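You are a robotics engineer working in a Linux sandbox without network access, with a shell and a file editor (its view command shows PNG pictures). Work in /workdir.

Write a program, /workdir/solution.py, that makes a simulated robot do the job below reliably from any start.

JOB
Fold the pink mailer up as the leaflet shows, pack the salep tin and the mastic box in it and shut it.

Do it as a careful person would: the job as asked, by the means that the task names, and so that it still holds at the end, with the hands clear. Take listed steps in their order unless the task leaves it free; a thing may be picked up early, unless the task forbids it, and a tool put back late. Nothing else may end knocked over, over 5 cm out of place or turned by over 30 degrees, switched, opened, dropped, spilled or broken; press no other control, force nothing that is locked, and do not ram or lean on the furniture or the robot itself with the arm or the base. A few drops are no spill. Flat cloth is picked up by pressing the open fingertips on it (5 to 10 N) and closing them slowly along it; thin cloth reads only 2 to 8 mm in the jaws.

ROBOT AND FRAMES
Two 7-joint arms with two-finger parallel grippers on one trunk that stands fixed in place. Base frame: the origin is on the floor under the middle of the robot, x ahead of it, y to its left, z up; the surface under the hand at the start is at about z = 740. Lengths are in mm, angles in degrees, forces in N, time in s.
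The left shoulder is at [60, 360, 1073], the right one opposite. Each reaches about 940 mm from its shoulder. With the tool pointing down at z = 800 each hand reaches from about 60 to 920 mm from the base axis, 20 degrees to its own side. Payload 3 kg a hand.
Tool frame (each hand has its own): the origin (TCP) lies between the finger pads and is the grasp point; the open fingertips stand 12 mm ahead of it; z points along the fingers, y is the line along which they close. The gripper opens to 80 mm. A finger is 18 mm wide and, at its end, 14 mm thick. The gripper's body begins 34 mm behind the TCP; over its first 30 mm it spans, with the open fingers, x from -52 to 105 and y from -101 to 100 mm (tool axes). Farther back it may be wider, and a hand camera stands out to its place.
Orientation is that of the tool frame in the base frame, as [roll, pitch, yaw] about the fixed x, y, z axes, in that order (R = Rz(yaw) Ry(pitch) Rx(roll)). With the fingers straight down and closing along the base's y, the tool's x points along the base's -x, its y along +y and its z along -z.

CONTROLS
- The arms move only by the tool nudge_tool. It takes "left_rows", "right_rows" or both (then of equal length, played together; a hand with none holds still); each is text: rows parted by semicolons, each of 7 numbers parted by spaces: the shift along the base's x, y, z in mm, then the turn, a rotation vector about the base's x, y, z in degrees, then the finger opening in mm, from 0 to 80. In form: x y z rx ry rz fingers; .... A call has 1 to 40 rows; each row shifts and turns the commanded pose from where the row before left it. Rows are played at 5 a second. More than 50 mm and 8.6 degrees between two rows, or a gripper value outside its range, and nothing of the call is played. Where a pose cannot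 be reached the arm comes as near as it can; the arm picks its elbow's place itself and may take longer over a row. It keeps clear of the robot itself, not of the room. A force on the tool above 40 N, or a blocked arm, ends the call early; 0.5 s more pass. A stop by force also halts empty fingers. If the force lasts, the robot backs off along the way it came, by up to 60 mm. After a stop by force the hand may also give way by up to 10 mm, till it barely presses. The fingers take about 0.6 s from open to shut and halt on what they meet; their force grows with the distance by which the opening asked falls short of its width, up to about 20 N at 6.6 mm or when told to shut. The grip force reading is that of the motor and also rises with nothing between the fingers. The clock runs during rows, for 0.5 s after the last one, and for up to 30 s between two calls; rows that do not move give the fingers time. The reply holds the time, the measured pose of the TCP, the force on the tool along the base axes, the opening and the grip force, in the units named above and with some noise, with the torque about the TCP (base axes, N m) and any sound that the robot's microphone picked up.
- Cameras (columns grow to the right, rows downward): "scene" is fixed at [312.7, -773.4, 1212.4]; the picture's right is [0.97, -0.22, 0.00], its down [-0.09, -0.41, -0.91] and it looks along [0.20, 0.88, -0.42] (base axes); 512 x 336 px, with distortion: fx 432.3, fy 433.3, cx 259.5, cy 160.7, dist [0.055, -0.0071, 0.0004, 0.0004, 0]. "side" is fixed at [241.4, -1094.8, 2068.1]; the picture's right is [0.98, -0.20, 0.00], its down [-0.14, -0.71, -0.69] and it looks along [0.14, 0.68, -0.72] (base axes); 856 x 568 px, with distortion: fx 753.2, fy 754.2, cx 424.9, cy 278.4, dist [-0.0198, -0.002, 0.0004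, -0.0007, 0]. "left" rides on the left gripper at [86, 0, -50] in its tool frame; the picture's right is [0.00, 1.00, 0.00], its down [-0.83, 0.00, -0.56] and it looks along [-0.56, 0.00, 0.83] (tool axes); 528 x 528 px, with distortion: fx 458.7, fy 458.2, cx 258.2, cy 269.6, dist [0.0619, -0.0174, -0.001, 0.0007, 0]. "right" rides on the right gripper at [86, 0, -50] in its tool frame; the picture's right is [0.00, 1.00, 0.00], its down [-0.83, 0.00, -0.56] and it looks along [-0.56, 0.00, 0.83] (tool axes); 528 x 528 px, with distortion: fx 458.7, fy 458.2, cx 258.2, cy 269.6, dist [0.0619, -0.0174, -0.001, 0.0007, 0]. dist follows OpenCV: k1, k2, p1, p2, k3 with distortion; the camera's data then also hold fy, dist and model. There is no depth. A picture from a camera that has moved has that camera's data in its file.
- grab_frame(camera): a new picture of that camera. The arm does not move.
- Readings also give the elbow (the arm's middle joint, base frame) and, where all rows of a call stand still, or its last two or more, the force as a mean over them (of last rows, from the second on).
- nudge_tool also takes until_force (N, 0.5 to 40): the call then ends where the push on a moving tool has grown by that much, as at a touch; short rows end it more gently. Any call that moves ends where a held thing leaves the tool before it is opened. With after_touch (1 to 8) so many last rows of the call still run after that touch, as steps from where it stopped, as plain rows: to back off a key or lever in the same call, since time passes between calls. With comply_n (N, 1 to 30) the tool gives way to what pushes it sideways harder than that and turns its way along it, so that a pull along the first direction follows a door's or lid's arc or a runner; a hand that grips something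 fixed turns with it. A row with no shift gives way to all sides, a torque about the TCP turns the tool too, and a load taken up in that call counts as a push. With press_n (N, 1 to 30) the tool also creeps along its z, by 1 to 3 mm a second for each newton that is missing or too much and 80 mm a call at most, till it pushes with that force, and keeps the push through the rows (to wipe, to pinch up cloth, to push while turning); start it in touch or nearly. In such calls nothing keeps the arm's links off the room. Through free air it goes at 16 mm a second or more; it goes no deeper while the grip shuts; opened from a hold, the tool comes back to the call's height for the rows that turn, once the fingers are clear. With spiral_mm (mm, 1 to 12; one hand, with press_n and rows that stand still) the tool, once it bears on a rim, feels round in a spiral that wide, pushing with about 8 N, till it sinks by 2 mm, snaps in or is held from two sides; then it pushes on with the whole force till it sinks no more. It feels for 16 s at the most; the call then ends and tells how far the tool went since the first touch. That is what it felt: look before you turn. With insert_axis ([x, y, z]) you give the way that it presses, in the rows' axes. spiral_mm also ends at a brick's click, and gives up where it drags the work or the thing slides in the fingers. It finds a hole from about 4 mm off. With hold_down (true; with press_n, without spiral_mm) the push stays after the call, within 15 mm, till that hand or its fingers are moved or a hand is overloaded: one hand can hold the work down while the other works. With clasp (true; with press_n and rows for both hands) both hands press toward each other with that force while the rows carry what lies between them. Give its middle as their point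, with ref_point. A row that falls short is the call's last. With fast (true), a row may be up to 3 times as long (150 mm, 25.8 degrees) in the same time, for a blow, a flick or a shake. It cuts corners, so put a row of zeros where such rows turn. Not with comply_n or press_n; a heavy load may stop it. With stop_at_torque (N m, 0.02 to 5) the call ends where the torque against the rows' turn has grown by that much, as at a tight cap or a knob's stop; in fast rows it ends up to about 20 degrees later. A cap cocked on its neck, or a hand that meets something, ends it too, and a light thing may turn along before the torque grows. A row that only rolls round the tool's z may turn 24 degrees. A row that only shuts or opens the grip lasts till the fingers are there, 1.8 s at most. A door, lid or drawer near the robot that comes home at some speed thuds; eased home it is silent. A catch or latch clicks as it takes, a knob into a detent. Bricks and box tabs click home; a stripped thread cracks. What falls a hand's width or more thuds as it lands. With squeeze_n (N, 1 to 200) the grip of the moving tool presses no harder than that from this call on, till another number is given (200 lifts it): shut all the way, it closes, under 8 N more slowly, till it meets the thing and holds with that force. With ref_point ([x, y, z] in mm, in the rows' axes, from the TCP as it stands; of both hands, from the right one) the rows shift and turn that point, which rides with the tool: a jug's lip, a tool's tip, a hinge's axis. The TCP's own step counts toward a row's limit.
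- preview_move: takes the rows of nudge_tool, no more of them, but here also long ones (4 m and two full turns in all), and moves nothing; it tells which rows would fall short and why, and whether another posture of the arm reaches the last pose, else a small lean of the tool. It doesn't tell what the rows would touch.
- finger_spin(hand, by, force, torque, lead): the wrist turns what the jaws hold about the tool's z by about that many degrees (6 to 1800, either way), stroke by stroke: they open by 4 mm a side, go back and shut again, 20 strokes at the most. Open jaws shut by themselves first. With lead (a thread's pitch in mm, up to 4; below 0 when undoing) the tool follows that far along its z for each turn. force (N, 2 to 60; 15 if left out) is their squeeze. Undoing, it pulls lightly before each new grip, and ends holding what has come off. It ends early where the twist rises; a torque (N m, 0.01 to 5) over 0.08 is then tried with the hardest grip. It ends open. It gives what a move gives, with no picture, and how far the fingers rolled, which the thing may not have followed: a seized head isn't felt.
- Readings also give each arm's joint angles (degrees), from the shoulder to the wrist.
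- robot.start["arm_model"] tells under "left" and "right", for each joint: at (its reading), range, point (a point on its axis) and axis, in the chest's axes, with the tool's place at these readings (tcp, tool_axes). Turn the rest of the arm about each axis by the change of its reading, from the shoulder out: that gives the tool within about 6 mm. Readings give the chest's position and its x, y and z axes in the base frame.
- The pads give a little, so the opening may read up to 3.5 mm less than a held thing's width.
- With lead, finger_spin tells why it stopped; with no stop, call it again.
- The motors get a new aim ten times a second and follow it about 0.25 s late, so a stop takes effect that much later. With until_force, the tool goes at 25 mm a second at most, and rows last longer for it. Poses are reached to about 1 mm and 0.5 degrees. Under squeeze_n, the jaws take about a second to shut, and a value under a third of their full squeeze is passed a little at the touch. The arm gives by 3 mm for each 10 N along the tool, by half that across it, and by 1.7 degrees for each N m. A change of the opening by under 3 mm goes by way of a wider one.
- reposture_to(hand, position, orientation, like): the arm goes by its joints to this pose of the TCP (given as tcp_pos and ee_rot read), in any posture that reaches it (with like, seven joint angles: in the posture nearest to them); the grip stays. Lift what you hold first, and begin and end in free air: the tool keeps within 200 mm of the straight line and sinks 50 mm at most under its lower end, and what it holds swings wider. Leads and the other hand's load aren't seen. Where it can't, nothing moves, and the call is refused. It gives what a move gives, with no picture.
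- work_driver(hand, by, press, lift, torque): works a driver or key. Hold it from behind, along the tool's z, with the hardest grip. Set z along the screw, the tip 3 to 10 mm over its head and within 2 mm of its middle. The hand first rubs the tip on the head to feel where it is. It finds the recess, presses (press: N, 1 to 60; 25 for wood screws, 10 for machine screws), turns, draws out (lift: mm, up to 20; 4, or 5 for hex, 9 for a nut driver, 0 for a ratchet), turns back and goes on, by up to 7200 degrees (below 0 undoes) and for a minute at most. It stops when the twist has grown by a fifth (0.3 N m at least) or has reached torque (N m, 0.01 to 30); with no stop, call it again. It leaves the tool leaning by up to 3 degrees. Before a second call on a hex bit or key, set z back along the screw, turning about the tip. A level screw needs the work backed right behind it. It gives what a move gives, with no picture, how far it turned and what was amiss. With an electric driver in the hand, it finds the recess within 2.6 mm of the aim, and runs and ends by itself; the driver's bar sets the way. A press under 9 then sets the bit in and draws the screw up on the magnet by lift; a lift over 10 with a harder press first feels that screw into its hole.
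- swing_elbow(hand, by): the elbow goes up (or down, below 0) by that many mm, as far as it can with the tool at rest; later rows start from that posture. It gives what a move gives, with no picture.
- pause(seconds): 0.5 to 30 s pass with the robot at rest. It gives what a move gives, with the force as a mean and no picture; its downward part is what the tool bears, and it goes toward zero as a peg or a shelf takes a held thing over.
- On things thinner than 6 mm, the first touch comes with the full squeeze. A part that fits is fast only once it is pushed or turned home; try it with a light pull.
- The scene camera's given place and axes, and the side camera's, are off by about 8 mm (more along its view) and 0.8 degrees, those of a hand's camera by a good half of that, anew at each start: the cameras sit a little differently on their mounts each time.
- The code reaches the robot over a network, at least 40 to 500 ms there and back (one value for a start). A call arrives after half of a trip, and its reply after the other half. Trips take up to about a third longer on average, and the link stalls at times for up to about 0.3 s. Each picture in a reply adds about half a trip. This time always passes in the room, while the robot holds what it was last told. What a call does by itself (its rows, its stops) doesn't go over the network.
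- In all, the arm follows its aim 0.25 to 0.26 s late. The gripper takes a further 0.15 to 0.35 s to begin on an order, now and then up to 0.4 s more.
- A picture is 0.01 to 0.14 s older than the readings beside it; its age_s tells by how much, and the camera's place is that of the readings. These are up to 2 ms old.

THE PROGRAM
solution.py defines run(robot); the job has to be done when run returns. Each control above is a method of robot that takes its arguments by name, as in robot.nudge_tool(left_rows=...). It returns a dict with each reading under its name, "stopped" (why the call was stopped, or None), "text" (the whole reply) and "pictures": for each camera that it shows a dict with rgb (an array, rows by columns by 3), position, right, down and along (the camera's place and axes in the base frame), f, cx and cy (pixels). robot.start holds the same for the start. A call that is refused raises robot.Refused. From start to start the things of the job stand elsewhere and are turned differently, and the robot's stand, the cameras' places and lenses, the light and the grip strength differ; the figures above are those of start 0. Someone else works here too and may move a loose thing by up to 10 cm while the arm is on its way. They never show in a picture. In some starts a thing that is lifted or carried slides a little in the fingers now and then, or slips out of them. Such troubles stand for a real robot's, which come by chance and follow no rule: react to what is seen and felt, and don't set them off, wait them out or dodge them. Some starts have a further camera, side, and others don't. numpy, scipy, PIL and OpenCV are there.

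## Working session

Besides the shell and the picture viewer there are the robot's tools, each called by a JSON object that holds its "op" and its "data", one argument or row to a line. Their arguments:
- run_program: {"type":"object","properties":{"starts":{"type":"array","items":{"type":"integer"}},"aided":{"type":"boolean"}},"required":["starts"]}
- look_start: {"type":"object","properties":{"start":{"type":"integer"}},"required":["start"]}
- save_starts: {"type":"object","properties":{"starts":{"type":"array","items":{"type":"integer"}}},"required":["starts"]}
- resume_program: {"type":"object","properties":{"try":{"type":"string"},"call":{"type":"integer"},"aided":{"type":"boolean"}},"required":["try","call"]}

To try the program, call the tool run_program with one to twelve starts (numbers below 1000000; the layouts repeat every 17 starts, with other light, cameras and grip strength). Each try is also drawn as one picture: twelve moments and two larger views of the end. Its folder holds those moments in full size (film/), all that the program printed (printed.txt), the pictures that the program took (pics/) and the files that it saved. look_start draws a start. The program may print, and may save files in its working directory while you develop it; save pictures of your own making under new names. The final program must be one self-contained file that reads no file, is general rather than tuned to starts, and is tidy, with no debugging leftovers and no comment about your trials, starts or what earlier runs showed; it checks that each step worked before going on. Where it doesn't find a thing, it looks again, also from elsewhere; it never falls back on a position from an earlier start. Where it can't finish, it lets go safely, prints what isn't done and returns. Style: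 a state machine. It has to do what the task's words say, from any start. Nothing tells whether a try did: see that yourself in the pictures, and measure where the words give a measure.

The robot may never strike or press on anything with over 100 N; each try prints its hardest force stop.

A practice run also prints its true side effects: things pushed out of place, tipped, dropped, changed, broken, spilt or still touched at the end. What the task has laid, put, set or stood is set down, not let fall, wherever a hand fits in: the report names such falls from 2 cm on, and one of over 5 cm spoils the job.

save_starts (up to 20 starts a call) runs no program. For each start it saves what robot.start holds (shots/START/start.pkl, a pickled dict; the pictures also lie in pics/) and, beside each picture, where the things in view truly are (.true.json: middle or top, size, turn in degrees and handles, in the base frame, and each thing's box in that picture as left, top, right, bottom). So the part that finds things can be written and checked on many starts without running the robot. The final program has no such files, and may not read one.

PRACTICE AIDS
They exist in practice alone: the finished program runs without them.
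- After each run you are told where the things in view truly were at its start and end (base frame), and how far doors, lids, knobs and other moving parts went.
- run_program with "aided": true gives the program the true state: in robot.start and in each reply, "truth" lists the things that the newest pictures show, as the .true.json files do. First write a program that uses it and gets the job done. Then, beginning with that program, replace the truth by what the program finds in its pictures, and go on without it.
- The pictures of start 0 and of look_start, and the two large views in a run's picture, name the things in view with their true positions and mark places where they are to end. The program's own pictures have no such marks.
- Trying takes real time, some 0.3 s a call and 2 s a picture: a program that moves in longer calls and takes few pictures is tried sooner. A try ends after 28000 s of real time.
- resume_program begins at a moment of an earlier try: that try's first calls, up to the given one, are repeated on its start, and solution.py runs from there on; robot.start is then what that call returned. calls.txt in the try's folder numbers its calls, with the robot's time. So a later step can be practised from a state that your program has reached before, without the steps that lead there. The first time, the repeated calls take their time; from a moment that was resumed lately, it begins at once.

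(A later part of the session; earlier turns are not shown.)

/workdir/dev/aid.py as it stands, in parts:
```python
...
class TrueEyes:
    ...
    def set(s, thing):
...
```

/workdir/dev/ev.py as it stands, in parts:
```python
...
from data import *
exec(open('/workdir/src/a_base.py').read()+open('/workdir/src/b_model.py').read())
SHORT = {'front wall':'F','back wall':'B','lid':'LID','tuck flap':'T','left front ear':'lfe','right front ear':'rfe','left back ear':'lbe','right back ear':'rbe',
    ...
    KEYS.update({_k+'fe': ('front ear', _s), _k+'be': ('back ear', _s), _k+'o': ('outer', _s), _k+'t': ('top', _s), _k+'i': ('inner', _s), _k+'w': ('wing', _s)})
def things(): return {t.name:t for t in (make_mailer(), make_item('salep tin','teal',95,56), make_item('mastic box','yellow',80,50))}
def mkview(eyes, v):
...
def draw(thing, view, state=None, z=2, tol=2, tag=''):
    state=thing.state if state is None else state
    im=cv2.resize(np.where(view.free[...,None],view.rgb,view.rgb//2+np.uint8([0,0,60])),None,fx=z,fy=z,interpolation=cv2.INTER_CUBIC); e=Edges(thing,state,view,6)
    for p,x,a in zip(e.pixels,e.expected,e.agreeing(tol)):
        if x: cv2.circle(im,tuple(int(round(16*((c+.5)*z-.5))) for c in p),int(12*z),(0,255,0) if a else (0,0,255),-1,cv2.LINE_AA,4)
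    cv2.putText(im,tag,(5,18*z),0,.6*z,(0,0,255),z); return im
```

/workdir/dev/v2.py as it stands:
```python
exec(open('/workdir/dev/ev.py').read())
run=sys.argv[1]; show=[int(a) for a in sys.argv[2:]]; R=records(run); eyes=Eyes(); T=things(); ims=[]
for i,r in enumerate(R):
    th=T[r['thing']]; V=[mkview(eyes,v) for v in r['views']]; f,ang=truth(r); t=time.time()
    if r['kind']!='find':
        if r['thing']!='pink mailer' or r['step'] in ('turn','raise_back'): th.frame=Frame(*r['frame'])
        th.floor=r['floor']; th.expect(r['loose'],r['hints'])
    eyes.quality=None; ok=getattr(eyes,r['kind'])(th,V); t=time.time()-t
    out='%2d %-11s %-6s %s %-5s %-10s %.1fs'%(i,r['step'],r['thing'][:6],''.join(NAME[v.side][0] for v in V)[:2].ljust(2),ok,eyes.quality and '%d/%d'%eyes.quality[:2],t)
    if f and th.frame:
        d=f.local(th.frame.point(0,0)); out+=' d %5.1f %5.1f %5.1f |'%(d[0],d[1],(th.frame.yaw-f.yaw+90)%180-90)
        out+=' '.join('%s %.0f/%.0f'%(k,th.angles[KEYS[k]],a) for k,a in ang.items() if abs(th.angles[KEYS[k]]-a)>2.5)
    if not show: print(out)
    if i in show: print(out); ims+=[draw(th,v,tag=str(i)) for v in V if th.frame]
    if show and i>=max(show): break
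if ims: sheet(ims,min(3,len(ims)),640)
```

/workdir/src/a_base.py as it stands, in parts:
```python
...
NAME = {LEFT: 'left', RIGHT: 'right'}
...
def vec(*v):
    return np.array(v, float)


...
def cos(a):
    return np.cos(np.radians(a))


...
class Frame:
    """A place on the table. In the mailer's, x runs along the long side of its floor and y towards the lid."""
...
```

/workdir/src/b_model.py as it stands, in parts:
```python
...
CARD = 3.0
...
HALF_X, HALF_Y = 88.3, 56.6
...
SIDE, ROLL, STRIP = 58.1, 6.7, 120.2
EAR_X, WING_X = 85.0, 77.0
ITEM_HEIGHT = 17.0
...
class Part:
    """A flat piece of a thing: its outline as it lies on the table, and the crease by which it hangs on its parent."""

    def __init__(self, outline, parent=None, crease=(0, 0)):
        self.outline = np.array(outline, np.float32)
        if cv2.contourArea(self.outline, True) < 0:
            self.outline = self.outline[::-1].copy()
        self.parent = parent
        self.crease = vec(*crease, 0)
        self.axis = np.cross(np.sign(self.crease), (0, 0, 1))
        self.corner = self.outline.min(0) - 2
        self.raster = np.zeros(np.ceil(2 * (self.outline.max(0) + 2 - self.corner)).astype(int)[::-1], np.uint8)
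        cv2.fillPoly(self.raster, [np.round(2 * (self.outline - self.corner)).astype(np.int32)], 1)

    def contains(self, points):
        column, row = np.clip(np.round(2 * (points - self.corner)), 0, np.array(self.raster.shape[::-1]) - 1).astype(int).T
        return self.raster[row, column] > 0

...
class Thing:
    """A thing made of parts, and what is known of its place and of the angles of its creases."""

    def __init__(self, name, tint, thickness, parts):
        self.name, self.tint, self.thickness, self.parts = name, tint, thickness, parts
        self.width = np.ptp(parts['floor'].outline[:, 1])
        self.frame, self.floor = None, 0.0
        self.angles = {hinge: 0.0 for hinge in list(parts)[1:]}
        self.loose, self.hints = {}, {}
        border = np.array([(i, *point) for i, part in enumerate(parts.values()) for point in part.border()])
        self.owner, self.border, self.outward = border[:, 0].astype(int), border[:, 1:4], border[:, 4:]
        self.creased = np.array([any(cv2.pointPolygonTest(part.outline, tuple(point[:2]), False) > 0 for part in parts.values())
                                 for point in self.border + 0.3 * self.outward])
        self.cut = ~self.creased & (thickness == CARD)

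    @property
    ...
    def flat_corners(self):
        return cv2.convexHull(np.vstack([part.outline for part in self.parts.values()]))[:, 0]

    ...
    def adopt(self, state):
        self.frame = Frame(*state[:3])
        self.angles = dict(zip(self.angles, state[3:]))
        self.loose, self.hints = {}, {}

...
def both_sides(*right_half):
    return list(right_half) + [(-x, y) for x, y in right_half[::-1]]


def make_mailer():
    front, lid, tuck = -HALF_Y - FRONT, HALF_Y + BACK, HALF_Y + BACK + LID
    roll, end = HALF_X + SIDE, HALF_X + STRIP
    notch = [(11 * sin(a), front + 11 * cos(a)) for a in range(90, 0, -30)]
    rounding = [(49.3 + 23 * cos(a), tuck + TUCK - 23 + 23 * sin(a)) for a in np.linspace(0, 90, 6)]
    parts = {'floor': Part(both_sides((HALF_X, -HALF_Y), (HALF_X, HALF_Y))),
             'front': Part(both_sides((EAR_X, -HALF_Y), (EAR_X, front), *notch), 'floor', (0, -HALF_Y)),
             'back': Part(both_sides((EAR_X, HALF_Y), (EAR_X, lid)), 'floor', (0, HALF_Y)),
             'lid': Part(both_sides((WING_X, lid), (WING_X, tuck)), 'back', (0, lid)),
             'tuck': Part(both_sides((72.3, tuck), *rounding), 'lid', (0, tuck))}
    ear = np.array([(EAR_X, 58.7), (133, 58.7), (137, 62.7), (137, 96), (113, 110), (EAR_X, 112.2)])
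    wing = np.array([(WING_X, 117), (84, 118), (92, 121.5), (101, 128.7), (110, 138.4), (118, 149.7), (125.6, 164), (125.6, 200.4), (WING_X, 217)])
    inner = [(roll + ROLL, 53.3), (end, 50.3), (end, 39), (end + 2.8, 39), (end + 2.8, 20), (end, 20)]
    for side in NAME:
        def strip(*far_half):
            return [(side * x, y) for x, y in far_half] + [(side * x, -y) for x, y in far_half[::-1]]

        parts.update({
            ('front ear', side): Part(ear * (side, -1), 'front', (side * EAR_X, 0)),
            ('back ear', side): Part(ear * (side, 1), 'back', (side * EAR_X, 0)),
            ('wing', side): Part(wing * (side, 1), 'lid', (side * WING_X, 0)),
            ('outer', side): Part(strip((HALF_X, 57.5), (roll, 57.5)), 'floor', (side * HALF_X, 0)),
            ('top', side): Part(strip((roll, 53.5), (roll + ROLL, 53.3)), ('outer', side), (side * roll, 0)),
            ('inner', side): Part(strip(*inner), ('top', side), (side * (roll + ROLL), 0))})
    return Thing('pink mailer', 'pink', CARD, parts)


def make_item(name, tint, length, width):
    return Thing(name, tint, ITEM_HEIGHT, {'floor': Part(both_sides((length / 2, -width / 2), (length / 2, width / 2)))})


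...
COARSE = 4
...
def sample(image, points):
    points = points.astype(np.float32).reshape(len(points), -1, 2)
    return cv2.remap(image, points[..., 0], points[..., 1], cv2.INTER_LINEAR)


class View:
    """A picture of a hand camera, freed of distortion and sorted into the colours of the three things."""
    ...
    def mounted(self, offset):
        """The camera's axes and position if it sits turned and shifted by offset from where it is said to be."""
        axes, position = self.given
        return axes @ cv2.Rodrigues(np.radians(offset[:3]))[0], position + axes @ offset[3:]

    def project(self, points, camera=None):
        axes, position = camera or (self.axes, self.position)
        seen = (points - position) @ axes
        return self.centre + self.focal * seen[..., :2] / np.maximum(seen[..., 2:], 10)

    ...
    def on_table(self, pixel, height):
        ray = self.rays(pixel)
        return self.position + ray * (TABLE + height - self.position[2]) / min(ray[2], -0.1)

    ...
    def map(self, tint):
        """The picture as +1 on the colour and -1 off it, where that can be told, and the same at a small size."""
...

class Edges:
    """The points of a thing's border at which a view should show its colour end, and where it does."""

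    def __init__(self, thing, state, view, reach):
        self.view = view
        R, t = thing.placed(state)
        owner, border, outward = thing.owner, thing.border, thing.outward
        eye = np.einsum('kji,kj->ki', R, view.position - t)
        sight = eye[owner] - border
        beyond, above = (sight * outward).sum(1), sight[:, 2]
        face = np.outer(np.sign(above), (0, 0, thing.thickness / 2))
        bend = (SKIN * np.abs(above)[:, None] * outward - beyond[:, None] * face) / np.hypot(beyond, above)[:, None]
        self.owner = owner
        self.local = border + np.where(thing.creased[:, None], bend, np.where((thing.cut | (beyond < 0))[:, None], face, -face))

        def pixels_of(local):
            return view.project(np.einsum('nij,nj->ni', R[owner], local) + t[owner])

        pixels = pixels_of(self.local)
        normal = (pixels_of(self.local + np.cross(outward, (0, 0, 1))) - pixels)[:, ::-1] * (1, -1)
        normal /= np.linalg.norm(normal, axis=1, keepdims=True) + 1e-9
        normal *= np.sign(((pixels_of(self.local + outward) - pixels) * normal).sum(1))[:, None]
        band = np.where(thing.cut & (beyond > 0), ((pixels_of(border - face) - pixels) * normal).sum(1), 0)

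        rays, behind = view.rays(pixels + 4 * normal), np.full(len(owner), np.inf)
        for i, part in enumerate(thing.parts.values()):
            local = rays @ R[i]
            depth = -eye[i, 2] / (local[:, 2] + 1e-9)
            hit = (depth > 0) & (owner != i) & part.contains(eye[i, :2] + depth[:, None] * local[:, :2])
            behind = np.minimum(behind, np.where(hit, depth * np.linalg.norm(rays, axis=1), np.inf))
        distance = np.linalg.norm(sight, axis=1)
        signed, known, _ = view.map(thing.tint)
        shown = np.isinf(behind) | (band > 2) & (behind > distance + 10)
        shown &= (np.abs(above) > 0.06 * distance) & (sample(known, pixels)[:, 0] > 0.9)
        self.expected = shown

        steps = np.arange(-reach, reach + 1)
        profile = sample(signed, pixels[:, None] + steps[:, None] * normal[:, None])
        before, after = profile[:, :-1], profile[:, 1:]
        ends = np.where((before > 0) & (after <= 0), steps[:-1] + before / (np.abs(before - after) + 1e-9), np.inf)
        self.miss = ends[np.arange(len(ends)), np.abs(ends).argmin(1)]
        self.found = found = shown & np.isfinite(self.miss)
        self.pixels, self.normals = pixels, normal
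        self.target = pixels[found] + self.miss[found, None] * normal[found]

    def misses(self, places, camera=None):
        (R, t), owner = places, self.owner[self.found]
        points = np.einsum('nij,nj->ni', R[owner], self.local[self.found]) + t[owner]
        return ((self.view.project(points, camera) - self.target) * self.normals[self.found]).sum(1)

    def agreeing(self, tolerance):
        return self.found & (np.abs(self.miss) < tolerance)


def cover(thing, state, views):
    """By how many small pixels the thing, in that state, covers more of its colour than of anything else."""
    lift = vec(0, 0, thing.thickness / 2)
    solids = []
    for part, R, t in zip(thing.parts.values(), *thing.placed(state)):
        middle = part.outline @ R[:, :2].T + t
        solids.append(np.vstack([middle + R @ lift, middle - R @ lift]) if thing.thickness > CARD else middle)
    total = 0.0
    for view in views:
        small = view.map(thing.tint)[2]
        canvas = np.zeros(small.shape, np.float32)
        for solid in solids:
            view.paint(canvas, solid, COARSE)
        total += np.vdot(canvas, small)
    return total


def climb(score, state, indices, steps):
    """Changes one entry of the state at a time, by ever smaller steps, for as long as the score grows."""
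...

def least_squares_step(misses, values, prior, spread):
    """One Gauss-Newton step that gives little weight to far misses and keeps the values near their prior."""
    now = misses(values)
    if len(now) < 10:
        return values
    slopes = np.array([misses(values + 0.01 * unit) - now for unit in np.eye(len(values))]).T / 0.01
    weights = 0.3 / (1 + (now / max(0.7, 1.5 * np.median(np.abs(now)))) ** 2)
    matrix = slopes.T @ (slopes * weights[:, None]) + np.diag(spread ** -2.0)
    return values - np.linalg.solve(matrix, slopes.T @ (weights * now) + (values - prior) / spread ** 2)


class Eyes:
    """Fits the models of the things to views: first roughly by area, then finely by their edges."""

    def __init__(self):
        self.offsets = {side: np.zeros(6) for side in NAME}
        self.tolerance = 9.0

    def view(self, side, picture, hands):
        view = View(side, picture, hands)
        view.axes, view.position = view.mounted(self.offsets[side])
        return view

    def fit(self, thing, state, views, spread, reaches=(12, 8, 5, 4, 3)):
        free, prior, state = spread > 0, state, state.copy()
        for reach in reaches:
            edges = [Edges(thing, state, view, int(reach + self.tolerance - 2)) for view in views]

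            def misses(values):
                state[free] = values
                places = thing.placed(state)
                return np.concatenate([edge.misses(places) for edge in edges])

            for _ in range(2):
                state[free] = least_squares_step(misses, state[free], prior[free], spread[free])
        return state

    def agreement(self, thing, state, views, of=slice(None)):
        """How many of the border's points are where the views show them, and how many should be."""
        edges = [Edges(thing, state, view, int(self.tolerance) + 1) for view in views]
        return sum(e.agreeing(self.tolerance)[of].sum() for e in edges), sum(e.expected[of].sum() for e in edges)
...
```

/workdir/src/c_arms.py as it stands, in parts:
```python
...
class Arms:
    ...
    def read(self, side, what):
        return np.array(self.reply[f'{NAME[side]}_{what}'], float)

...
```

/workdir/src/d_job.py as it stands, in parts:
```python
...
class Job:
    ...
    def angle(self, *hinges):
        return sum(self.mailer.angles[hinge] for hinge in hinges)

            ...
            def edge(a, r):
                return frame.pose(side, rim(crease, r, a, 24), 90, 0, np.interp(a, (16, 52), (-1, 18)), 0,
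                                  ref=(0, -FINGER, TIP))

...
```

View /workdir/pics/m.png

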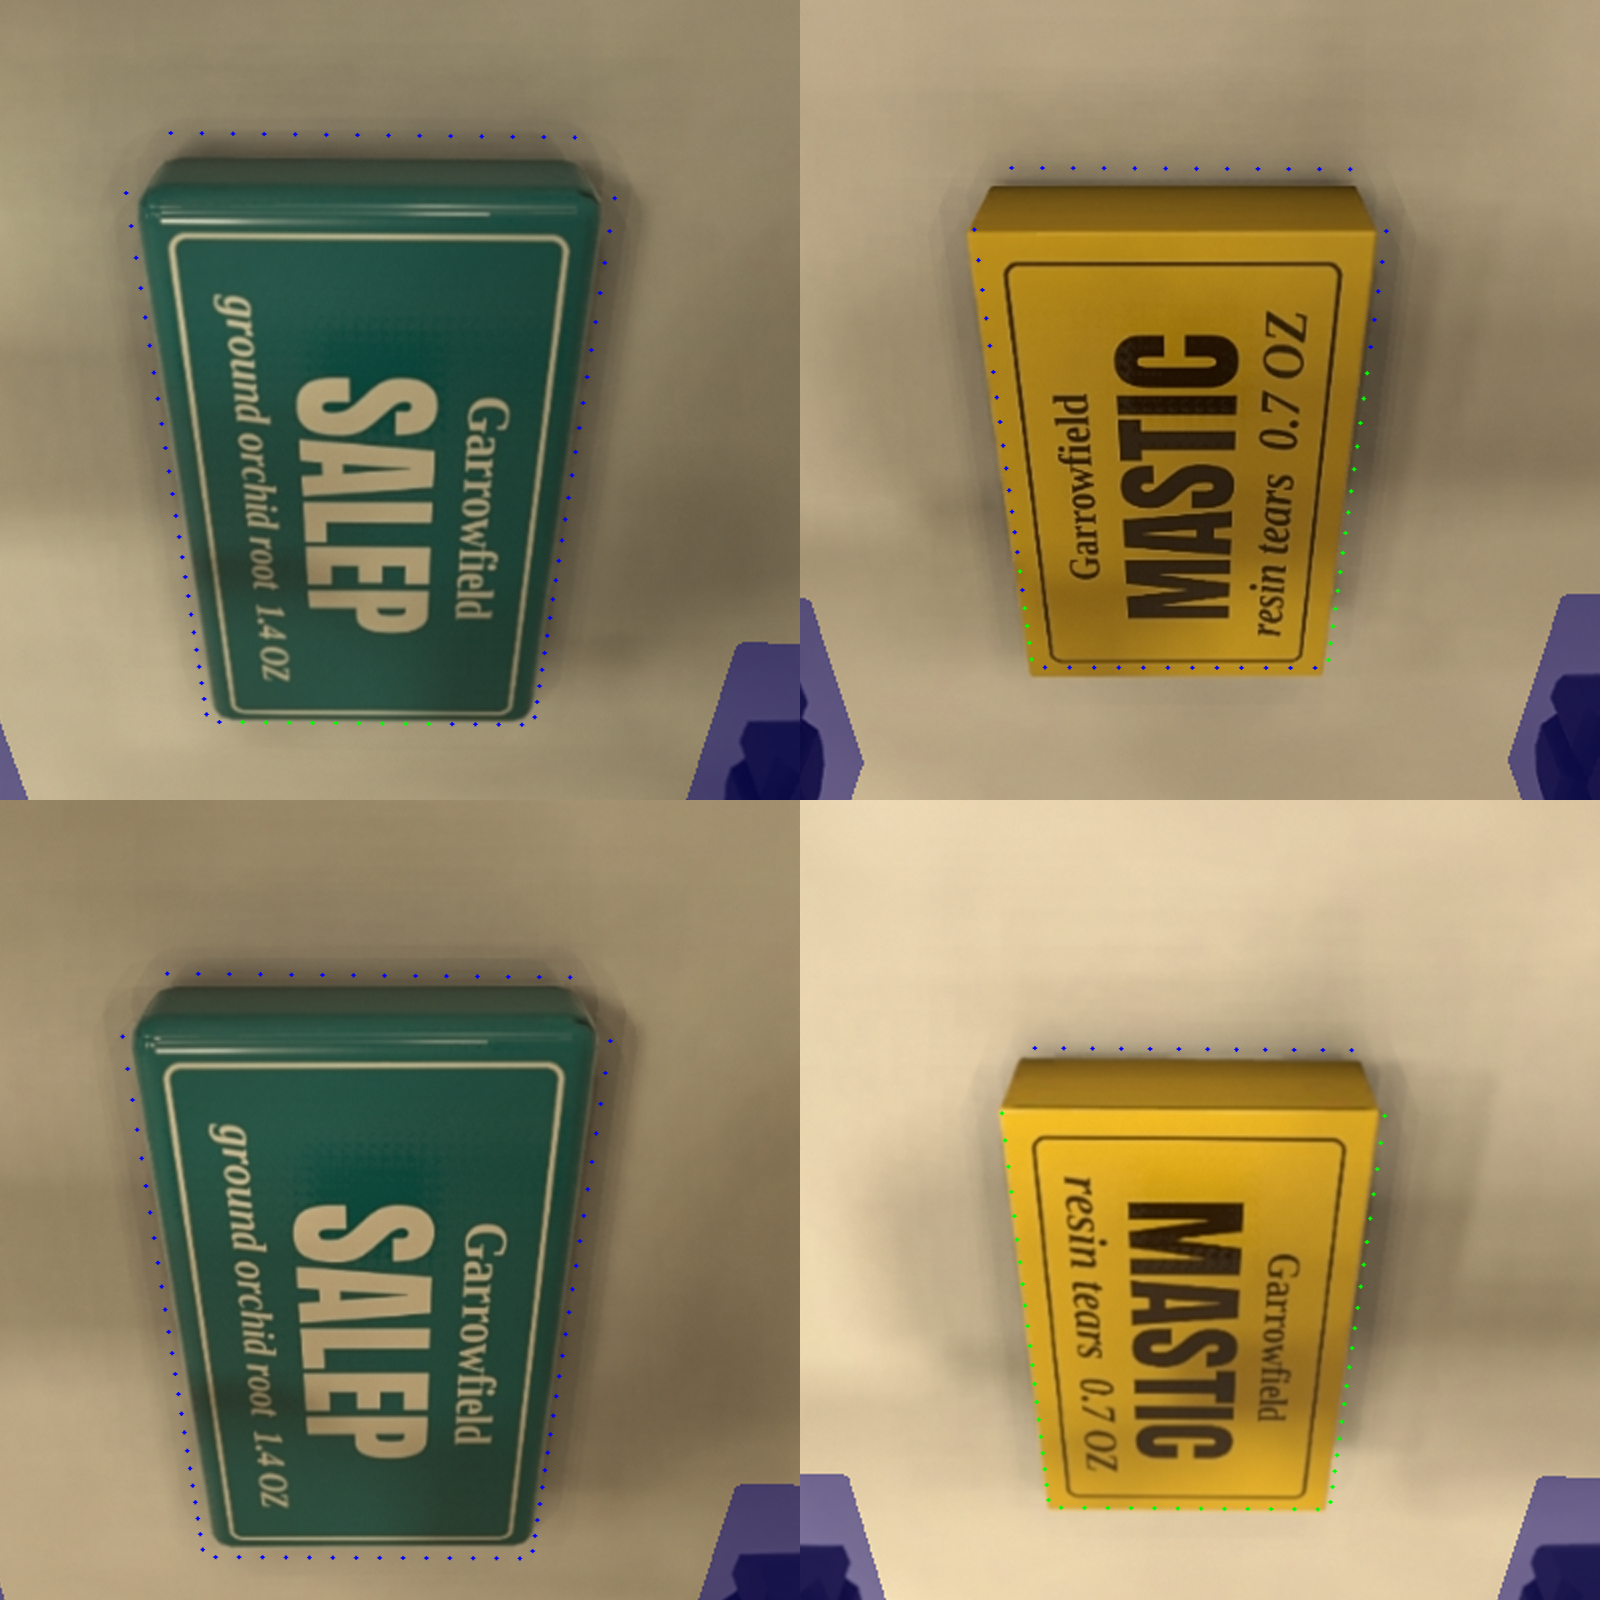

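```bash
cd /workdir; python3 - <<'EOF'
s=open('src/b_model.py').read()
a=s.index('class Edges:'); b=s.index('def cover(')
s=s[:a]+'''class Edges:
    """The points of a thing's border at which a view should show its colour end, and by how many mm it misses them."""

    def __init__(self, thing, state, view, reach):
        R, t = thing.placed(state)
        owner, border, outward = thing.owner, thing.border, thing.outward
        eye = np.einsum('kji,kj->ki', R, view.position - t)
        sight = eye[owner] - border
        distance, beyond, above = np.linalg.norm(sight, axis=1), (sight * outward).sum(1), sight[:, 2]
        face = np.outer(np.sign(above), (0, 0, thing.thickness / 2))
        local = border + face * np.select([thing.creased, thing.cut | (beyond < 0)], [0, 1], -1)[:, None]

        def placed(points):
            return np.einsum('nij,nj->ni', R[owner], points) + t[owner]

        def shift_to(points):
            return view.project(placed(points)) - pixels

        pixels = view.project(placed(local))
        scale = view.focal[0] / np.maximum((placed(local) - view.position) @ view.axes[:, 2], 10)
        normal = shift_to(local + np.cross(outward, (0, 0, 1)))[:, ::-1] * (1, -1)
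        normal *= (np.sign((shift_to(local + outward) * normal).sum(1)) / (np.linalg.norm(normal, axis=1) + 1e-9))[:, None]
        cut_shows = thing.cut & ((shift_to(border - face) * normal).sum(1) > 2)
        millimetre = normal * scale[:, None]

        behind = np.full(len(owner), np.inf)
        for probe in (1.0, 3.0):
            rays = view.rays(pixels + probe * millimetre)
            rays /= np.linalg.norm(rays, axis=1, keepdims=True)
            for i, part in enumerate(thing.parts.values()):
                along = rays @ R[i]
                depth = -eye[i, 2] / (along[:, 2] + 1e-9)
                hit = (depth > 0) & (owner != i) & part.contains(eye[i, :2] + depth[:, None] * along[:, :2])
                behind[hit] = np.minimum(behind, depth)[hit]
        signed, known, _ = view.map(thing.tint)
        self.expected = ((np.isinf(behind) | cut_shows & (behind > distance + 10))
                         & (np.abs(above) > 0.06 * distance) & (sample(known, pixels)[:, 0] > 0.9))

        steps = np.arange(-reach, reach + 0.1, 0.5)
        start = pixels + thing.bulge[:, None] * millimetre
        profile = sample(signed, start[:, None] + steps[:, None] * millimetre[:, None])
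        before, after = profile[:, :-1], profile[:, 1:]
        ends = np.where((before > 0) & (after <= 0), steps[:-1] + 0.5 * before / (np.abs(before - after) + 1e-9), np.inf)
        self.miss = np.where(self.expected, ends[np.arange(len(ends)), np.abs(ends).argmin(1)], np.inf)
        found = np.isfinite(self.miss)
        self.view, self.owner, self.local = view, owner[found], local[found]
        self.target = pixels[found] + self.miss[found, None] * millimetre[found]
        self.gauge = normal[found] / scale[found, None]
        self.pixels = start

    def misses(self, places, camera=None):
        R, t = places
        points = np.einsum('nij,nj->ni', R[self.owner], self.local) + t[self.owner]
        return ((self.view.project(points, camera) - self.target) * self.gauge).sum(1)


'''+s[b:]
s=s.replace('''    def __init__(self, outline, parent=None, crease=(0, 0)):''','''    def __init__(self, outline, parent=None, crease=(0, 0), bulge=0.0):''')
s=s.replace('''        self.parent = parent
''','''        self.parent, self.bulge = parent, bulge
''')
s=s.replace('''        self.creased = np.array([any(cv2.pointPolygonTest(part.outline, tuple(point[:2]), False) > 0 for part in parts.values())
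                                 for point in self.border + 0.3 * self.outward])
        self.cut = ~self.creased & (thickness == CARD)
''','''        neighbour = np.array([[cv2.pointPolygonTest(part.outline, tuple(point[:2]), False) > 0 for part in parts.values()]
                              for point in self.border + 0.3 * self.outward])
        self.creased = neighbour.any(1)
        self.cut = ~self.creased & (thickness == CARD)
        bulges = np.array([part.bulge for part in parts.values()])
        self.bulge = self.creased * bulges[np.maximum(self.owner, neighbour.argmax(1))]
''')
s=s.replace("'front', (side * EAR_X, 0))","'front', (side * EAR_X, 0), 0.8)").replace("'back', (side * EAR_X, 0))","'back', (side * EAR_X, 0), 0.8)")
s=s.replace("(side * roll, 0))","(side * roll, 0), 1.1)").replace("(side * (roll + ROLL), 0))","(side * (roll + ROLL), 0), 1.1)").replace("'back', (0, lid))","'back', (0, lid), 0.8)").replace("'lid', (0, tuck))","'lid', (0, tuck), 0.8)")
s=s.replace("""    def __init__(self, name, tint, thickness, parts):
        self.name, self.tint, self.thickness, self.parts = name, tint, thickness, parts
        self.width = np.ptp(parts['floor'].outline[:, 1])
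""","""    def __init__(self, name, tint, width, thickness, parts):
        self.name, self.tint, self.width, self.thickness, self.parts = name, tint, width, thickness, parts
""")
s=s.replace("Thing('pink mailer', 'pink', CARD, parts)","Thing('pink mailer', 'pink', 2 * HALF_Y, CARD, parts)")
s=s.replace('''def make_item(name, tint, length, width):
    return Thing(name, tint, ITEM_HEIGHT, {'floor': Part(both_sides((length / 2, -width / 2), (length / 2, width / 2)))})
''','''def make_item(name, tint, length, width, rounding=0.0):
    x, y = length / 2 - rounding, width / 2 - rounding / 3
    return Thing(name, tint, width, ITEM_HEIGHT, {'floor': Part(both_sides((x, -y), (x, y)))})
''')
a=s.index('def least_squares_step')
s=s[:a]+'''def least_squares_step(misses, values, prior, spread):
    """One Gauss-Newton step that gives little weight to far misses and keeps the values near their prior."""
    now = misses(values)
    if len(now) < 8:
        return values
    slopes = np.array([misses(values + 0.01 * unit) - now for unit in np.eye(len(values))]).T / 0.01
    weights = 0.5 / (1 + (now / max(0.7, 1.5 * np.median(np.abs(now)))) ** 2)
    matrix = slopes.T @ (slopes * weights[:, None]) + np.diag(spread ** -2.0)
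    return values - np.linalg.solve(matrix, slopes.T @ (weights * now) + (values - prior) / spread ** 2)


class Eyes:
    """Fits the models of the things to views: first roughly by area, then finely by their edges."""

    def __init__(self):
        self.offsets = {side: np.zeros(6) for side in NAME}
        self.tolerance = 12.0

    def view(self, side, picture, hands):
        view = View(side, picture, hands)
        view.axes, view.position = view.mounted(self.offsets[side])
        return view

    def fit(self, thing, state, views, spread, margins=(6, 3, 1.5, 1)):
        free, prior, state = spread > 0, state, state.copy()
        for margin in margins:
            edges = [Edges(thing, state, view, self.tolerance + margin) for view in views]

            def misses(values):
                state[free] = values
                places = thing.placed(state)
                return np.concatenate([edge.misses(places) for edge in edges])

            for _ in range(2):
                state[free] = least_squares_step(misses, state[free], prior[free], spread[free])
        return state

    def agreement(self, thing, state, views):
        """How many of the border's points are where the views show them, and how many should be."""
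        edges = [Edges(thing, state, view, self.tolerance) for view in views]
        return sum(len(edge.owner) for edge in edges), sum(edge.expected.sum() for edge in edges)

    def accept(self, thing, state, views, least):
        """Takes the state as true if the views bear out most of its border, and at least this share of all."""
        agreeing, expected = self.agreement(thing, state, views)
        self.quality = agreeing, expected
        if agreeing < max(0.65 * expected, least * np.sum(~thing.creased)):
            return False
        thing.adopt(state)
        return True

    def blobs(self, thing, views):
        """The places of the largest patches of the thing's colour."""
        for view in views:
            _, _, stats, centres = cv2.connectedComponentsWithStats((view.map(thing.tint)[2] > 0).astype(np.uint8))
            for k in np.argsort(-stats[1:, cv2.CC_STAT_AREA])[:2] + 1:
                if stats[k, cv2.CC_STAT_AREA] > 20:
                    yield view.on_table(COARSE * (centres[k] + 0.5), thing.floor + thing.thickness)

    def find(self, thing, views):
        """Searches the views for a thing that lies flat on the table, wherever that is."""
        def score(state):
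            return cover(thing, state, views)

        thing.floor = 0.0
        flat, middle = np.zeros(len(thing.angles)), thing.flat_corners.mean(0)
        guesses = [climb(score, vec(*(spot - Frame(0, 0, yaw).along(*middle))[:2], yaw, *flat), range(3), (30,))
                   for spot in self.blobs(thing, views) for yaw in range(0, 360 if thing.angles else 180, 30)]
        if not guesses:
            return False
        state = max((climb(score, guess, range(3), (16, 8, 4, 2)) for guess in sorted(guesses, key=score)[-4:]), key=score)
        return self.accept(thing, self.fit(thing, state, views, vec(30, 30, 30, *flat)), views, 0.5)

    def follow(self, thing, views):
        """Measures a thing that is near where it was, with the creases that have been worked on at any angle."""
        old = thing.state
        new = vec(*old[:3], *{**thing.angles, **thing.hints, **thing.loose}.values())
        loose = [3 + i for i, hinge in enumerate(thing.angles) if hinge in thing.loose]

        def score(state):
            return cover(thing, state, views) - 0.1 * np.abs(state - new).sum()

        def support(state):
            agreeing, expected = self.agreement(thing, state, views)
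            return 3 * agreeing - expected - 0.2 * np.abs(state - new)[3:].sum()

        state = climb(score, new, range(3), (16, 8, 4))
        if loose:
            state = max((vec(*state[:3], *(old + k * (new - old))[3:]) for k in np.linspace(0, 1, 6)), key=score)
        state = climb(score, state, [0, 1, 2] + loose, (12, 6, 3, 1.5))
        R, t = thing.placed(state)
        lying = (R[1:, 2, 2] > cos(1)) & (t[1:, 2] < t[0, 2] + 1)
        spread = vec(30, 30, 30, *np.where(lying, 0, 1.5))
        spread[loose] = 6
        state = self.fit(thing, state, views, spread)
        for i in loose:
            state = max((state + change * np.eye(len(state))[i] for change in range(-30, 16, 3)), key=support)
        return self.accept(thing, self.fit(thing, state, views, spread, (1, 1)), views, 0.15)

    def calibrate(self, thing, views):
        """Fits the place of the flat blank together with the offsets of both cameras."""
        state = vec(*thing.state[:3], *np.zeros(len(thing.angles)))
        state = climb(lambda trial: cover(thing, trial, views), state, range(3), (16, 8, 4, 2))
        values = prior = vec(*state[:3], *np.zeros(12))
        spread = vec(30, 30, 30, *[1, 1, 1, 6, 6, 6] * 2)
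        for reach in (14, 12, 8, 5, 3, 2, 2):
            edges = [Edges(thing, state, view, reach) for view in views]

            def misses(values):
                state[:3] = values[:3]
                self.offsets = dict(zip(NAME, values[3:].reshape(2, 6)))
                places = thing.placed(state)
                return np.concatenate([e.misses(places, e.view.mounted(self.offsets[e.view.side])) for e in edges])

            for _ in range(2):
                values = least_squares_step(misses, values, prior, spread)
            misses(values)
            for view in views:
                view.axes, view.position = view.mounted(self.offsets[view.side])
        self.tolerance = 1.5
        return self.accept(thing, state, views, 1.0)


'''
open('src/b_model.py','w').write(s)
s=open('dev/ev.py').read()
s=s.replace("'teal',95,56)","'teal',95,56,3)").replace("e.agreeing(tol)","np.abs(e.miss)<tol").replace("tol=2","tol=1.5")
open('dev/ev.py','w').write(s)
EOF
(python3 dev/v2.py 055_start15 > /tmp/a.txt &  python3 dev/v2.py 055_start4 > /tmp/b.txt; wait); cat /tmp/a.txt /tmp/b.txt
```

```text
 0 seek        pink m lr True  722/770    2.9s d   0.8   2.5  -0.1 |
 1 seek        salep  lr True  77/105     0.2s d  -3.2   3.8  -0.9 |
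 2 seek        mastic lr True  125/128    0.2s d  -2.7   4.6  -0.9 |
 3 pick        salep  l  True  72/72      0.1s d   3.9   2.7  -0.1 |
 4 pick        salep  l  True  72/72      0.1s d   2.3   2.7  -0.2 |
 5 pick        mastic r  True  63/64      0.1s d  -8.9  -1.8  -0.5 |
 6 pick        mastic r  True  60/64      0.1s d  -8.4  -1.8  -0.9 |
 7 turn        pink m lr True  647/678    0.5s d   0.6   2.3   0.1 |
 8 calibrate   pink m lr True  1690/1739  2.3s d  -0.3   0.4   0.1 |
 9 lift_flap   pink m lr True  649/657    1.2s d  -0.0   0.7   0.5 |
10 fold_front  pink m lr True  719/768    1.4s d  -0.3   0.6   0.4 |
11 lift_flap   pink m lr True  735/758    1.2s d  -0.6  -0.1   0.1 |
12 bend_tuck   pink m lr True  691/750    1.2s d  -0.0   0.5   0.2 |
13 raise_back  pink m r  True  261/268    1.4s d   0.0   1.2   0.6 |
14 crease_back pink m r  True  281/304    0.8s d  -0.0   1.4   0.3 |
15 fold_ears   pink m r  True  314/328    2.2s d  -0.1   0.8   0.4 |
16 get_ready   pink m lr True  654/683    0.7s d  -0.0   0.3   0.4 |
17 get_ready   pink m l  True  259/275    0.5s d  -0.0   0.5   0.5 |T 4/1
18 fold_ears   pink m l  True  291/299    2.0s d   0.6   0.6   0.6 |T 4/1
19 fold_side   pink m lr True  589/619    3.1s d   0.8   0.6   0.5 |T 4/1 rfe 87/84 rbe 86/83 lt 59/84 li 90/97
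20 get_ready   pink m r  True  297/300    0.5s d  -0.1   1.5   0.5 |T 5/1 rfe 87/84 lt 59/84 li 90/97
21 fold_side   pink m lr True  545/563    2.8s d   0.9   1.2   0.6 |T 5/1 lt 59/83 li 90/96 rt 59/87
22 get_ready   pink m r  True  240/249    0.5s d   0.1   1.0   0.1 |T 5/1 lt 59/83 li 90/96
23 fold_wing   pink m r  True  246/258    1.5s d  -0.0   1.4   0.5 |T 5/1 lt 59/83 li 90/96 rw 94/90
24 get_ready   pink m lr True  523/546    0.8s d   0.3   1.4   0.6 |T 4/1 lt 59/83 li 90/96 rt 59/87 rw 93/90
25 get_ready   pink m l  True  222/228    0.6s d  -0.1   0.4   0.7 |T 5/1 li 90/96 rt 59/87 rw 92/90
26 fold_wing   pink m l  True  234/249    1.5s d   0.3   0.4   0.7 |T 4/1 li 90/96 rt 59/87 lw 95/90
27 fold_tuck   pink m lr True  558/581    2.4s d   1.0   0.9   0.5 |lt 58/83 li 90/96 rt 59/87 lw 93/90 rw 92/89
28 pick        salep  l  True  72/72      0.1s d   1.9   0.6   0.4 |
29 pick        salep  l  True  72/72      0.1s d   2.3   0.2   0.6 |
30 stow        pink m r  True  277/290    0.5s d   0.7   1.5   0.3 |lt 58/83 li 90/96 rt 59/87 lw 93/90 rw 92/89
31 stow        salep  l  True  22/22      0.1s d   0.0   0.2   0.1 |
32 pack        pink m lr True  556/581    0.7s d   0.9   1.0   0.4 |lt 58/83 li 90/96 rt 59/87 lw 93/90 rw 92/89
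33 pack        salep  lr False 65/144     0.1s d  -1.4   2.1  -0.3 |
34 pick        mastic r  True  64/64      0.0s d  -2.9   0.1   0.2 |
35 pick        mastic r  True  64/64      0.0s d  -2.8   0.6   0.3 |
36 stow        pink m l  True  282/296    0.4s d   1.0   1.3   0.5 |lt 58/83 rt 58/87 rw 92/89
37 stow        mastic r  True  17/17      0.0s d  -2.5   1.2   0.2 |
38 pack        pink m lr True  557/580    0.6s d   1.0   1.2   0.5 |lt 58/83 li 90/96 rt 58/87 lw 93/90 rw 93/89
39 pack        mastic lr False 63/128     0.1s d  -0.2  -0.0  -0.3 |
40 get_ready   pink m r  True  244/255    0.4s d   0.1   1.4   0.3 |lt 58/83 li 90/96 rt 58/87 lw 93/90 rw 92/89
41 lower_lid   pink m r  True  274/289    1.4s d   0.2   0.8   0.3 |lt 58/83 li 90/96 ri 90/93 lw 93/90 rw 92/89
42 shut_lid    pink m r  True  264/274    1.5s d   0.7   0.8   0.6 |T 88/81 lt 58/83 li 90/96 ri 90/93 lw 93/90 rw 92/89
43 inspect     pink m lr True  575/603    1.2s d   0.6   0.5   0.6 |lt 58/83 li 90/96 rt 58/86 ri 90/93 lw 93/90 rw 92/89
 0 seek        pink m lr True  747/774    2.7s d  -2.7  -5.2  -0.1 |
 1 seek        salep  lr True  129/131    0.2s d   1.6  -5.2   0.3 |
 2 seek        mastic lr True  100/128    0.2s d   5.1   4.4   0.4 |
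 3 pick        salep  l  True  72/72      0.1s d   3.2  -4.7   0.0 |
 4 pick        salep  l  True  72/72      0.1s d   1.9  -4.2   0.0 |
 5 pick        mastic r  True  63/64      0.1s d   6.5   1.0  -0.5 |
 6 pick        mastic r  True  63/64      0.1s d   6.6   0.6  -0.5 |
 7 turn        pink m lr True  636/660    0.7s d  -3.3  -3.6  -0.2 |
 8 turn        pink m lr True  659/680    0.8s d  -5.1  -0.6  -0.4 |
 9 calibrate   pink m lr True  1672/1711  2.4s d  -0.3   0.8   0.3 |
10 lift_flap   pink m lr True  662/671    1.2s d   0.1   0.2   0.6 |
11 fold_front  pink m lr True  740/801    1.5s d   0.4   0.6   0.2 |
12 lift_flap   pink m lr True  748/796    1.5s d   0.0   0.3   0.4 |
13 bend_tuck   pink m lr True  744/789    1.5s d   0.2  -0.3   0.5 |
14 raise_back  pink m l  True  253/261    1.7s d   0.1  -0.9   0.6 |T 14/1
15 crease_back pink m l  True  297/320    0.9s d  -0.6  -0.5   0.4 |T 14/1
16 fold_ears   pink m l  True  329/335    1.8s d   0.3  -0.2   0.3 |T 13/1
17 get_ready   pink m lr True  646/673    0.6s d  -0.2  -0.4   0.7 |T 13/1
18 get_ready   pink m r  True  248/255    0.4s d  -0.0   0.7   0.3 |T 13/1
19 fold_ears   pink m r  True  280/297    1.7s d  -0.5  -0.2   0.4 |T 13/1
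20 fold_side   pink m lr True  581/608    3.2s d  -0.0   0.4   0.2 |T 12/1 rt 60/86 ri 90/93
21 get_ready   pink m l  True  291/296    0.5s d   0.1  -0.7   0.1 |T 12/1 rt 60/86 ri 90/93
22 fold_side   pink m lr True  529/551    2.5s d   0.1  -0.1   0.2 |T 11/1 lt 60/87 li 90/93 rt 59/86 ri 90/93
23 get_ready   pink m l  True  234/241    0.5s d   0.1  -0.3   0.6 |T 11/1 li 90/93 rt 59/86 ri 90/93
24 fold_wing   pink m l  True  259/272    1.5s d   0.4  -0.2   0.4 |T 11/1 li 90/93 rt 59/86 ri 90/93
25 get_ready   pink m lr True  544/566    0.7s d   0.4  -0.2   0.8 |T 10/1 lt 59/87 li 90/93 rt 59/86 ri 90/93
26 get_ready   pink m r  True  226/232    0.5s d   0.4   0.8   0.6 |T 10/1 lt 59/87 li 90/93 ri 90/93
27 fold_wing   pink m r  True  230/244    1.5s d   0.2  -1.0   0.5 |T 9/1 lt 59/87 li 90/93 ri 90/93
28 fold_tuck   pink m lr True  539/563    2.5s d  -0.1  -0.5   0.4 |lt 59/87 li 90/93 rt 59/86 ri 90/94
29 pick        salep  l  True  72/72      0.1s d   0.6   1.0   0.8 |
30 pick        salep  l  True  69/72      0.0s d   1.5   0.5   0.8 |
31 stow        pink m r  True  268/282    0.5s d  -0.6   0.4   0.2 |lt 59/87 li 90/93 rt 59/86 ri 90/94
32 stow        salep  l  True  22/22      0.1s d   0.1  -0.9  -0.3 |
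33 pack        pink m lr True  542/565    0.7s d   0.0   0.7   0.4 |lt 59/87 rt 59/86 ri 90/94 lw 95/92
34 pack        salep  lr False 67/144     0.1s d  -1.1   2.2   0.6 |
35 pick        mastic r  True  64/64      0.1s d   2.4   0.6  -0.0 |
36 pick        mastic r  True  64/64      0.1s d   1.7  -0.2   0.0 |
37 stow        pink m l  True  274/283    0.4s d  -0.2   0.6   0.5 |lt 59/87 rt 59/86 ri 90/94 lw 95/92
38 stow        mastic r  True  15/16      0.1s d   1.2   0.4  -0.1 |
39 pack        pink m lr True  539/562    0.7s d  -0.2   0.4   0.3 |lt 59/87 rt 59/86 ri 90/94 lw 95/92
40 pack        mastic lr False 47/128     0.1s d   0.3   0.3  -0.4 |
41 get_ready   pink m l  True  244/252    0.4s d   0.4  -0.4   0.5 |lt 59/87 li 90/93 rt 59/86 ri 90/94 lw 95/92
42 lower_lid   pink m l  True  255/268    1.4s d   0.4  -0.0   0.3 |li 90/93 rt 59/86 ri 90/94 lw 95/92
43 shut_lid    pink m l  True  289/303    1.5s d  -0.6  -1.0   0.5 |li 90/93 rt 59/86 ri 90/94 lw 95/92
44 work        pink m lr True  580/622    0.7s d   0.4  -0.2   0.3 |lt 59/86 li 90/93 rt 59/86 ri 90/94 lw 95/92
45 get_ready   pink m l  True  283/300    0.4s d   0.3  -0.4   0.2 |li 90/93 rt 59/86 ri 90/94 lw 95/92
46 shut_lid    pink m l  True  284/300    1.3s d   0.2  -0.7   0.6 |li 90/93 rt 59/86 ri 90/94 lw 95/92
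47 work        pink m lr True  565/609    0.7s d  -0.3  -0.6   0.3 |lt 59/86 rt 59/86 ri 90/94 lw 95/92
48 get_ready   pink m l  True  283/300    0.4s d  -0.4  -0.6   0.6 |li 90/93 rt 59/86 ri 90/94 lw 95/92
49 shut_lid    pink m l  True  284/299    1.3s d   0.2  -0.8   0.3 |li 90/93 ro 88/90 rt 59/86 ri 90/94 lw 95/92
50 work        pink m lr True  561/608    0.6s d  -0.2  -0.0   0.5 |lt 59/86 li 90/93 rt 59/86 ri 90/94 lw 95/92
51 get_ready   pink m l  True  267/294    0.4s d   0.0  -0.5   0.6 |li 90/93 ro 88/90 rt 59/86 ri 90/94 lw 95/92
52 shut_lid    pink m l  True  278/296    1.5s d   0.9   0.4   0.4 |li 90/93 ro 88/90 rt 59/86 ri 90/94 lw 95/92
```

```bash
cd /workdir; python3 - <<'EOF'
s=open('src/b_model.py').read()
s=s.replace("""        for i in loose:
            state = max((state + change""","""        for i in set(loose) - {2 + list(thing.parts).index(part.parent or 'floor') for part in thing.parts.values()}:
            state = max((state + change""")
open('src/b_model.py','w').write(s)
EOF
(python3 dev/v2.py 055_start2 > /tmp/a.txt &  python3 dev/v2.py 055_start13 > /tmp/b.txt; wait); cat /tmp/a.txt /tmp/b.txt | sed -E 's/ [lr][it] [0-9]+\/[0-9]+//g; s/\|[lr][it] [0-9]+\/[0-9]+/|/; s/ +/ /g'
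```

```text
 0 seek pink m lr True 727/739 2.9s d -0.7 -3.2 0.2 |
 1 seek salep lr False 34/34 0.1s
 2 seek mastic lr False 24/24 0.2s
 3 turn pink m lr True 655/668 0.7s d -1.1 -3.4 0.3 |
 4 turn pink m lr True 667/677 0.7s d -1.5 -2.8 0.2 |
 5 calibrate pink m lr True 1575/1712 2.1s d -0.1 0.3 -0.2 |
 6 lift_flap pink m lr True 645/659 0.7s d -0.2 0.7 -0.2 |
 7 fold_front pink m lr True 734/782 0.6s d 0.5 0.7 -0.3 |
 8 lift_flap pink m lr True 737/783 1.2s d 0.5 0.6 -0.3 |
 9 bend_tuck pink m lr True 709/768 1.3s d 0.0 0.3 -0.2 |
10 raise_back pink m r True 243/249 0.9s d 0.9 -0.6 -0.4 |
11 crease_back pink m r True 281/307 0.5s d 0.8 -0.6 0.0 |
12 fold_ears pink m r True 318/330 1.0s d 0.5 -0.5 -0.2 |
13 get_ready pink m lr True 649/686 0.6s d 0.4 -0.4 -0.6 |T 5/1
14 get_ready pink m l True 271/281 0.4s d 0.5 -0.4 -0.2 |T 5/1
15 fold_ears pink m l True 282/295 1.2s d 0.5 -0.5 -0.2 |T 5/1
16 fold_side pink m lr True 601/627 1.7s d 1.1 -0.4 -0.4 |T 5/1 rbe 85/83
17 get_ready pink m r True 288/299 0.5s d -0.3 -0.5 -0.2 |T 5/1
18 fold_side pink m lr True 564/587 1.5s d 0.7 0.0 -0.0 |T 5/1
19 get_ready pink m r True 246/253 0.5s d -0.3 -0.4 -0.1 |T 5/1
20 fold_wing pink m r True 269/284 1.2s d -0.1 -0.5 -0.2 |T 5/1 rw 96/92
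21 get_ready pink m lr True 579/607 0.7s d 0.3 -0.2 -0.2 |T 5/1 rw 95/92
22 get_ready pink m l True 243/251 0.5s d 0.9 0.1 -0.2 |T 5/1 rw 94/92
23 fold_wing pink m l True 264/272 1.1s d 0.9 -0.1 -0.1 |T 5/1
24 fold_tuck pink m lr True 583/610 1.5s d 0.3 -0.2 -0.3 | rw 95/91
25 pick salep l True 72/72 0.0s d -2.2 -1.2 -0.6 |
26 pick salep l True 72/72 0.1s d -2.5 -1.0 -0.5 |
27 stow pink m r True 290/307 0.6s d 0.3 -0.3 -0.3 | rw 95/91
28 stow salep l True 22/24 0.1s d -0.7 0.1 -0.9 |
29 pack pink m lr True 586/614 0.7s d 0.3 -0.2 -0.4 | rw 95/91
30 pack salep lr False 72/144 0.1s d -0.3 -1.8 -0.2 |
31 pick mastic r True 64/64 0.1s d -1.2 -0.2 0.1 |
32 pick mastic r True 64/64 0.1s d -1.1 -0.1 0.2 |
33 stow pink m l True 288/303 0.5s d 0.2 0.1 -0.2 | rw 95/91
34 stow mastic r True 16/16 0.1s d -1.1 0.8 -0.2 |
35 pack pink m lr True 585/611 0.8s d 0.2 -0.2 -0.3 | rw 95/91
36 pack mastic lr False 58/128 0.1s d 1.8 0.2 -0.2 |
37 get_ready pink m r True 259/272 0.6s d 0.2 0.1 -0.4 | rw 95/91
38 lower_lid pink m r True 258/281 1.1s d 0.8 -0.5 -0.2 | rw 95/91
39 shut_lid pink m r True 273/320 1.2s d 0.5 -0.8 0.1 |LID 92/98 T 68/80 rw 95/91
40 inspect pink m lr True 604/653 0.9s d 0.7 0.3 -0.4 | rw 95/91
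 0 seek pink m lr True 478/505 2.8s d -0.5 2.9 -0.1 |
 1 seek salep lr False None 0.0s
 2 seek mastic lr True 98/128 0.2s d -7.8 -6.1 0.3 |
 3 pick mastic r True 64/64 0.1s d -11.1 7.2 0.2 |
 4 pick mastic r True 64/64 0.1s d -11.1 7.2 -0.1 |
 5 turn pink m lr True 673/710 0.7s d -2.1 3.2 0.1 |
 6 turn pink m lr True 643/666 0.7s d -3.6 -0.9 0.1 |
 7 calibrate pink m lr True 1601/1701 2.2s d -0.5 0.9 -0.0 |
 8 lift_flap pink m lr True 674/686 0.5s d -0.6 1.4 0.1 |
 9 fold_front pink m lr True 745/814 0.6s d -0.7 0.9 0.1 |
10 lift_flap pink m lr True 749/810 1.1s d -0.3 0.7 0.4 |
11 bend_tuck pink m lr True 737/802 1.1s d -0.3 1.2 -0.0 |
12 raise_back pink m r True 255/260 1.0s d 0.5 0.5 -0.0 |
13 crease_back pink m r True 299/315 0.5s d 0.1 0.7 0.1 |
14 fold_ears pink m r True 321/330 1.1s d 0.7 -0.1 -0.2 |
15 get_ready pink m lr True 639/671 0.6s d 1.5 1.2 -0.1 |rfe 87/84 rbe 85/82
16 get_ready pink m l True 259/267 0.5s d 1.6 1.4 -0.1 |rfe 87/84 rbe 85/82
17 fold_ears pink m l True 281/288 1.2s d 1.9 1.2 -0.1 |T 4/1 rfe 87/84 rbe 85/82
18 fold_side pink m lr True 589/621 1.6s d 0.9 0.8 -0.2 |T 4/1 rfe 86/83 rbe 84/81
19 get_ready pink m r True 288/295 0.5s d 0.6 0.8 -0.1 |T 4/1
20 fold_side pink m lr True 549/573 1.5s d 0.6 1.4 -0.2 |T 4/1
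21 get_ready pink m r True 245/253 0.6s d 1.0 0.5 -0.1 |T 4/1
22 fold_wing pink m r True 263/282 1.1s d 1.4 0.1 -0.2 |T 4/1 rw 95/91
23 get_ready pink m lr True 563/593 0.7s d 1.7 0.6 -0.2 |T 5/1 rw 95/91
24 get_ready pink m l True 240/246 0.5s d 1.5 0.9 -0.1 |T 5/1 rw 94/91
25 fold_wing pink m l True 248/256 1.1s d 1.2 0.4 0.1 |T 5/1 rw 93/91
26 fold_tuck pink m lr True 577/605 1.7s d 1.1 0.9 -0.1 | rw 94/91
27 pick salep l True 70/72 0.1s d 1.5 1.3 0.3 |
28 pick salep l True 72/72 0.1s d 0.6 1.3 0.3 |
29 stow pink m r True 283/300 0.6s d 0.9 1.0 -0.1 | rw 94/91
30 stow salep l True 18/20 0.1s d 1.8 0.7 -0.5 |
31 pack pink m lr True 574/603 0.8s d 1.1 1.0 -0.1 | rw 95/91
32 pack salep lr False 65/144 0.1s d -1.0 0.7 -0.3 |
33 pick mastic r True 64/64 0.1s d -2.8 0.8 0.5 |
34 pick mastic r True 64/64 0.1s d -2.7 0.9 0.5 |
35 stow pink m l True 288/301 0.5s d 0.8 1.2 0.1 | rw 95/91
36 stow mastic r True 14/14 0.1s d -2.0 1.6 -0.2 |
37 pack pink m lr True 572/601 0.7s d 1.1 1.0 -0.1 | rw 95/91
38 pack mastic lr False 60/128 0.1s d 1.3 -0.7 -0.3 |
39 get_ready pink m r True 255/266 0.5s d 1.5 1.2 -0.0 | rw 95/91
40 lower_lid pink m r True 267/284 1.2s d 0.7 1.4 -0.1 | rw 95/90
41 shut_lid pink m r True 293/310 1.2s d 1.3 1.2 -0.1 | rw 95/90
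42 work pink m lr True 581/624 0.7s d 0.6 0.7 -0.2 | rw 95/90
43 get_ready pink m r True 272/302 0.4s d 0.5 0.6 -0.2 |lo 86/90 rw 95/90
44 shut_lid pink m r True 292/311 0.9s d 0.7 0.9 0.0 |lo 85/90 rw 95/90
45 work pink m lr True 574/625 0.7s d 0.7 1.0 -0.0 | rw 95/90
46 get_ready pink m r True 277/306 0.4s d 1.0 1.2 0.1 |lo 86/90 rw 95/90
47 shut_lid pink m r True 292/310 0.9s d 0.6 0.9 -0.2 |lo 86/90 rw 95/90
48 work pink m lr True 583/629 0.8s d 1.0 1.1 -0.1 |lo 87/90 rw 95/90
49 get_ready pink m r True 280/308 0.5s d 0.6 1.0 -0.1 |lo 86/90 rw 95/90
50 shut_lid pink m r True 296/311 0.9s d 1.6 0.5 0.1 |lo 85/90 rw 95/90
```

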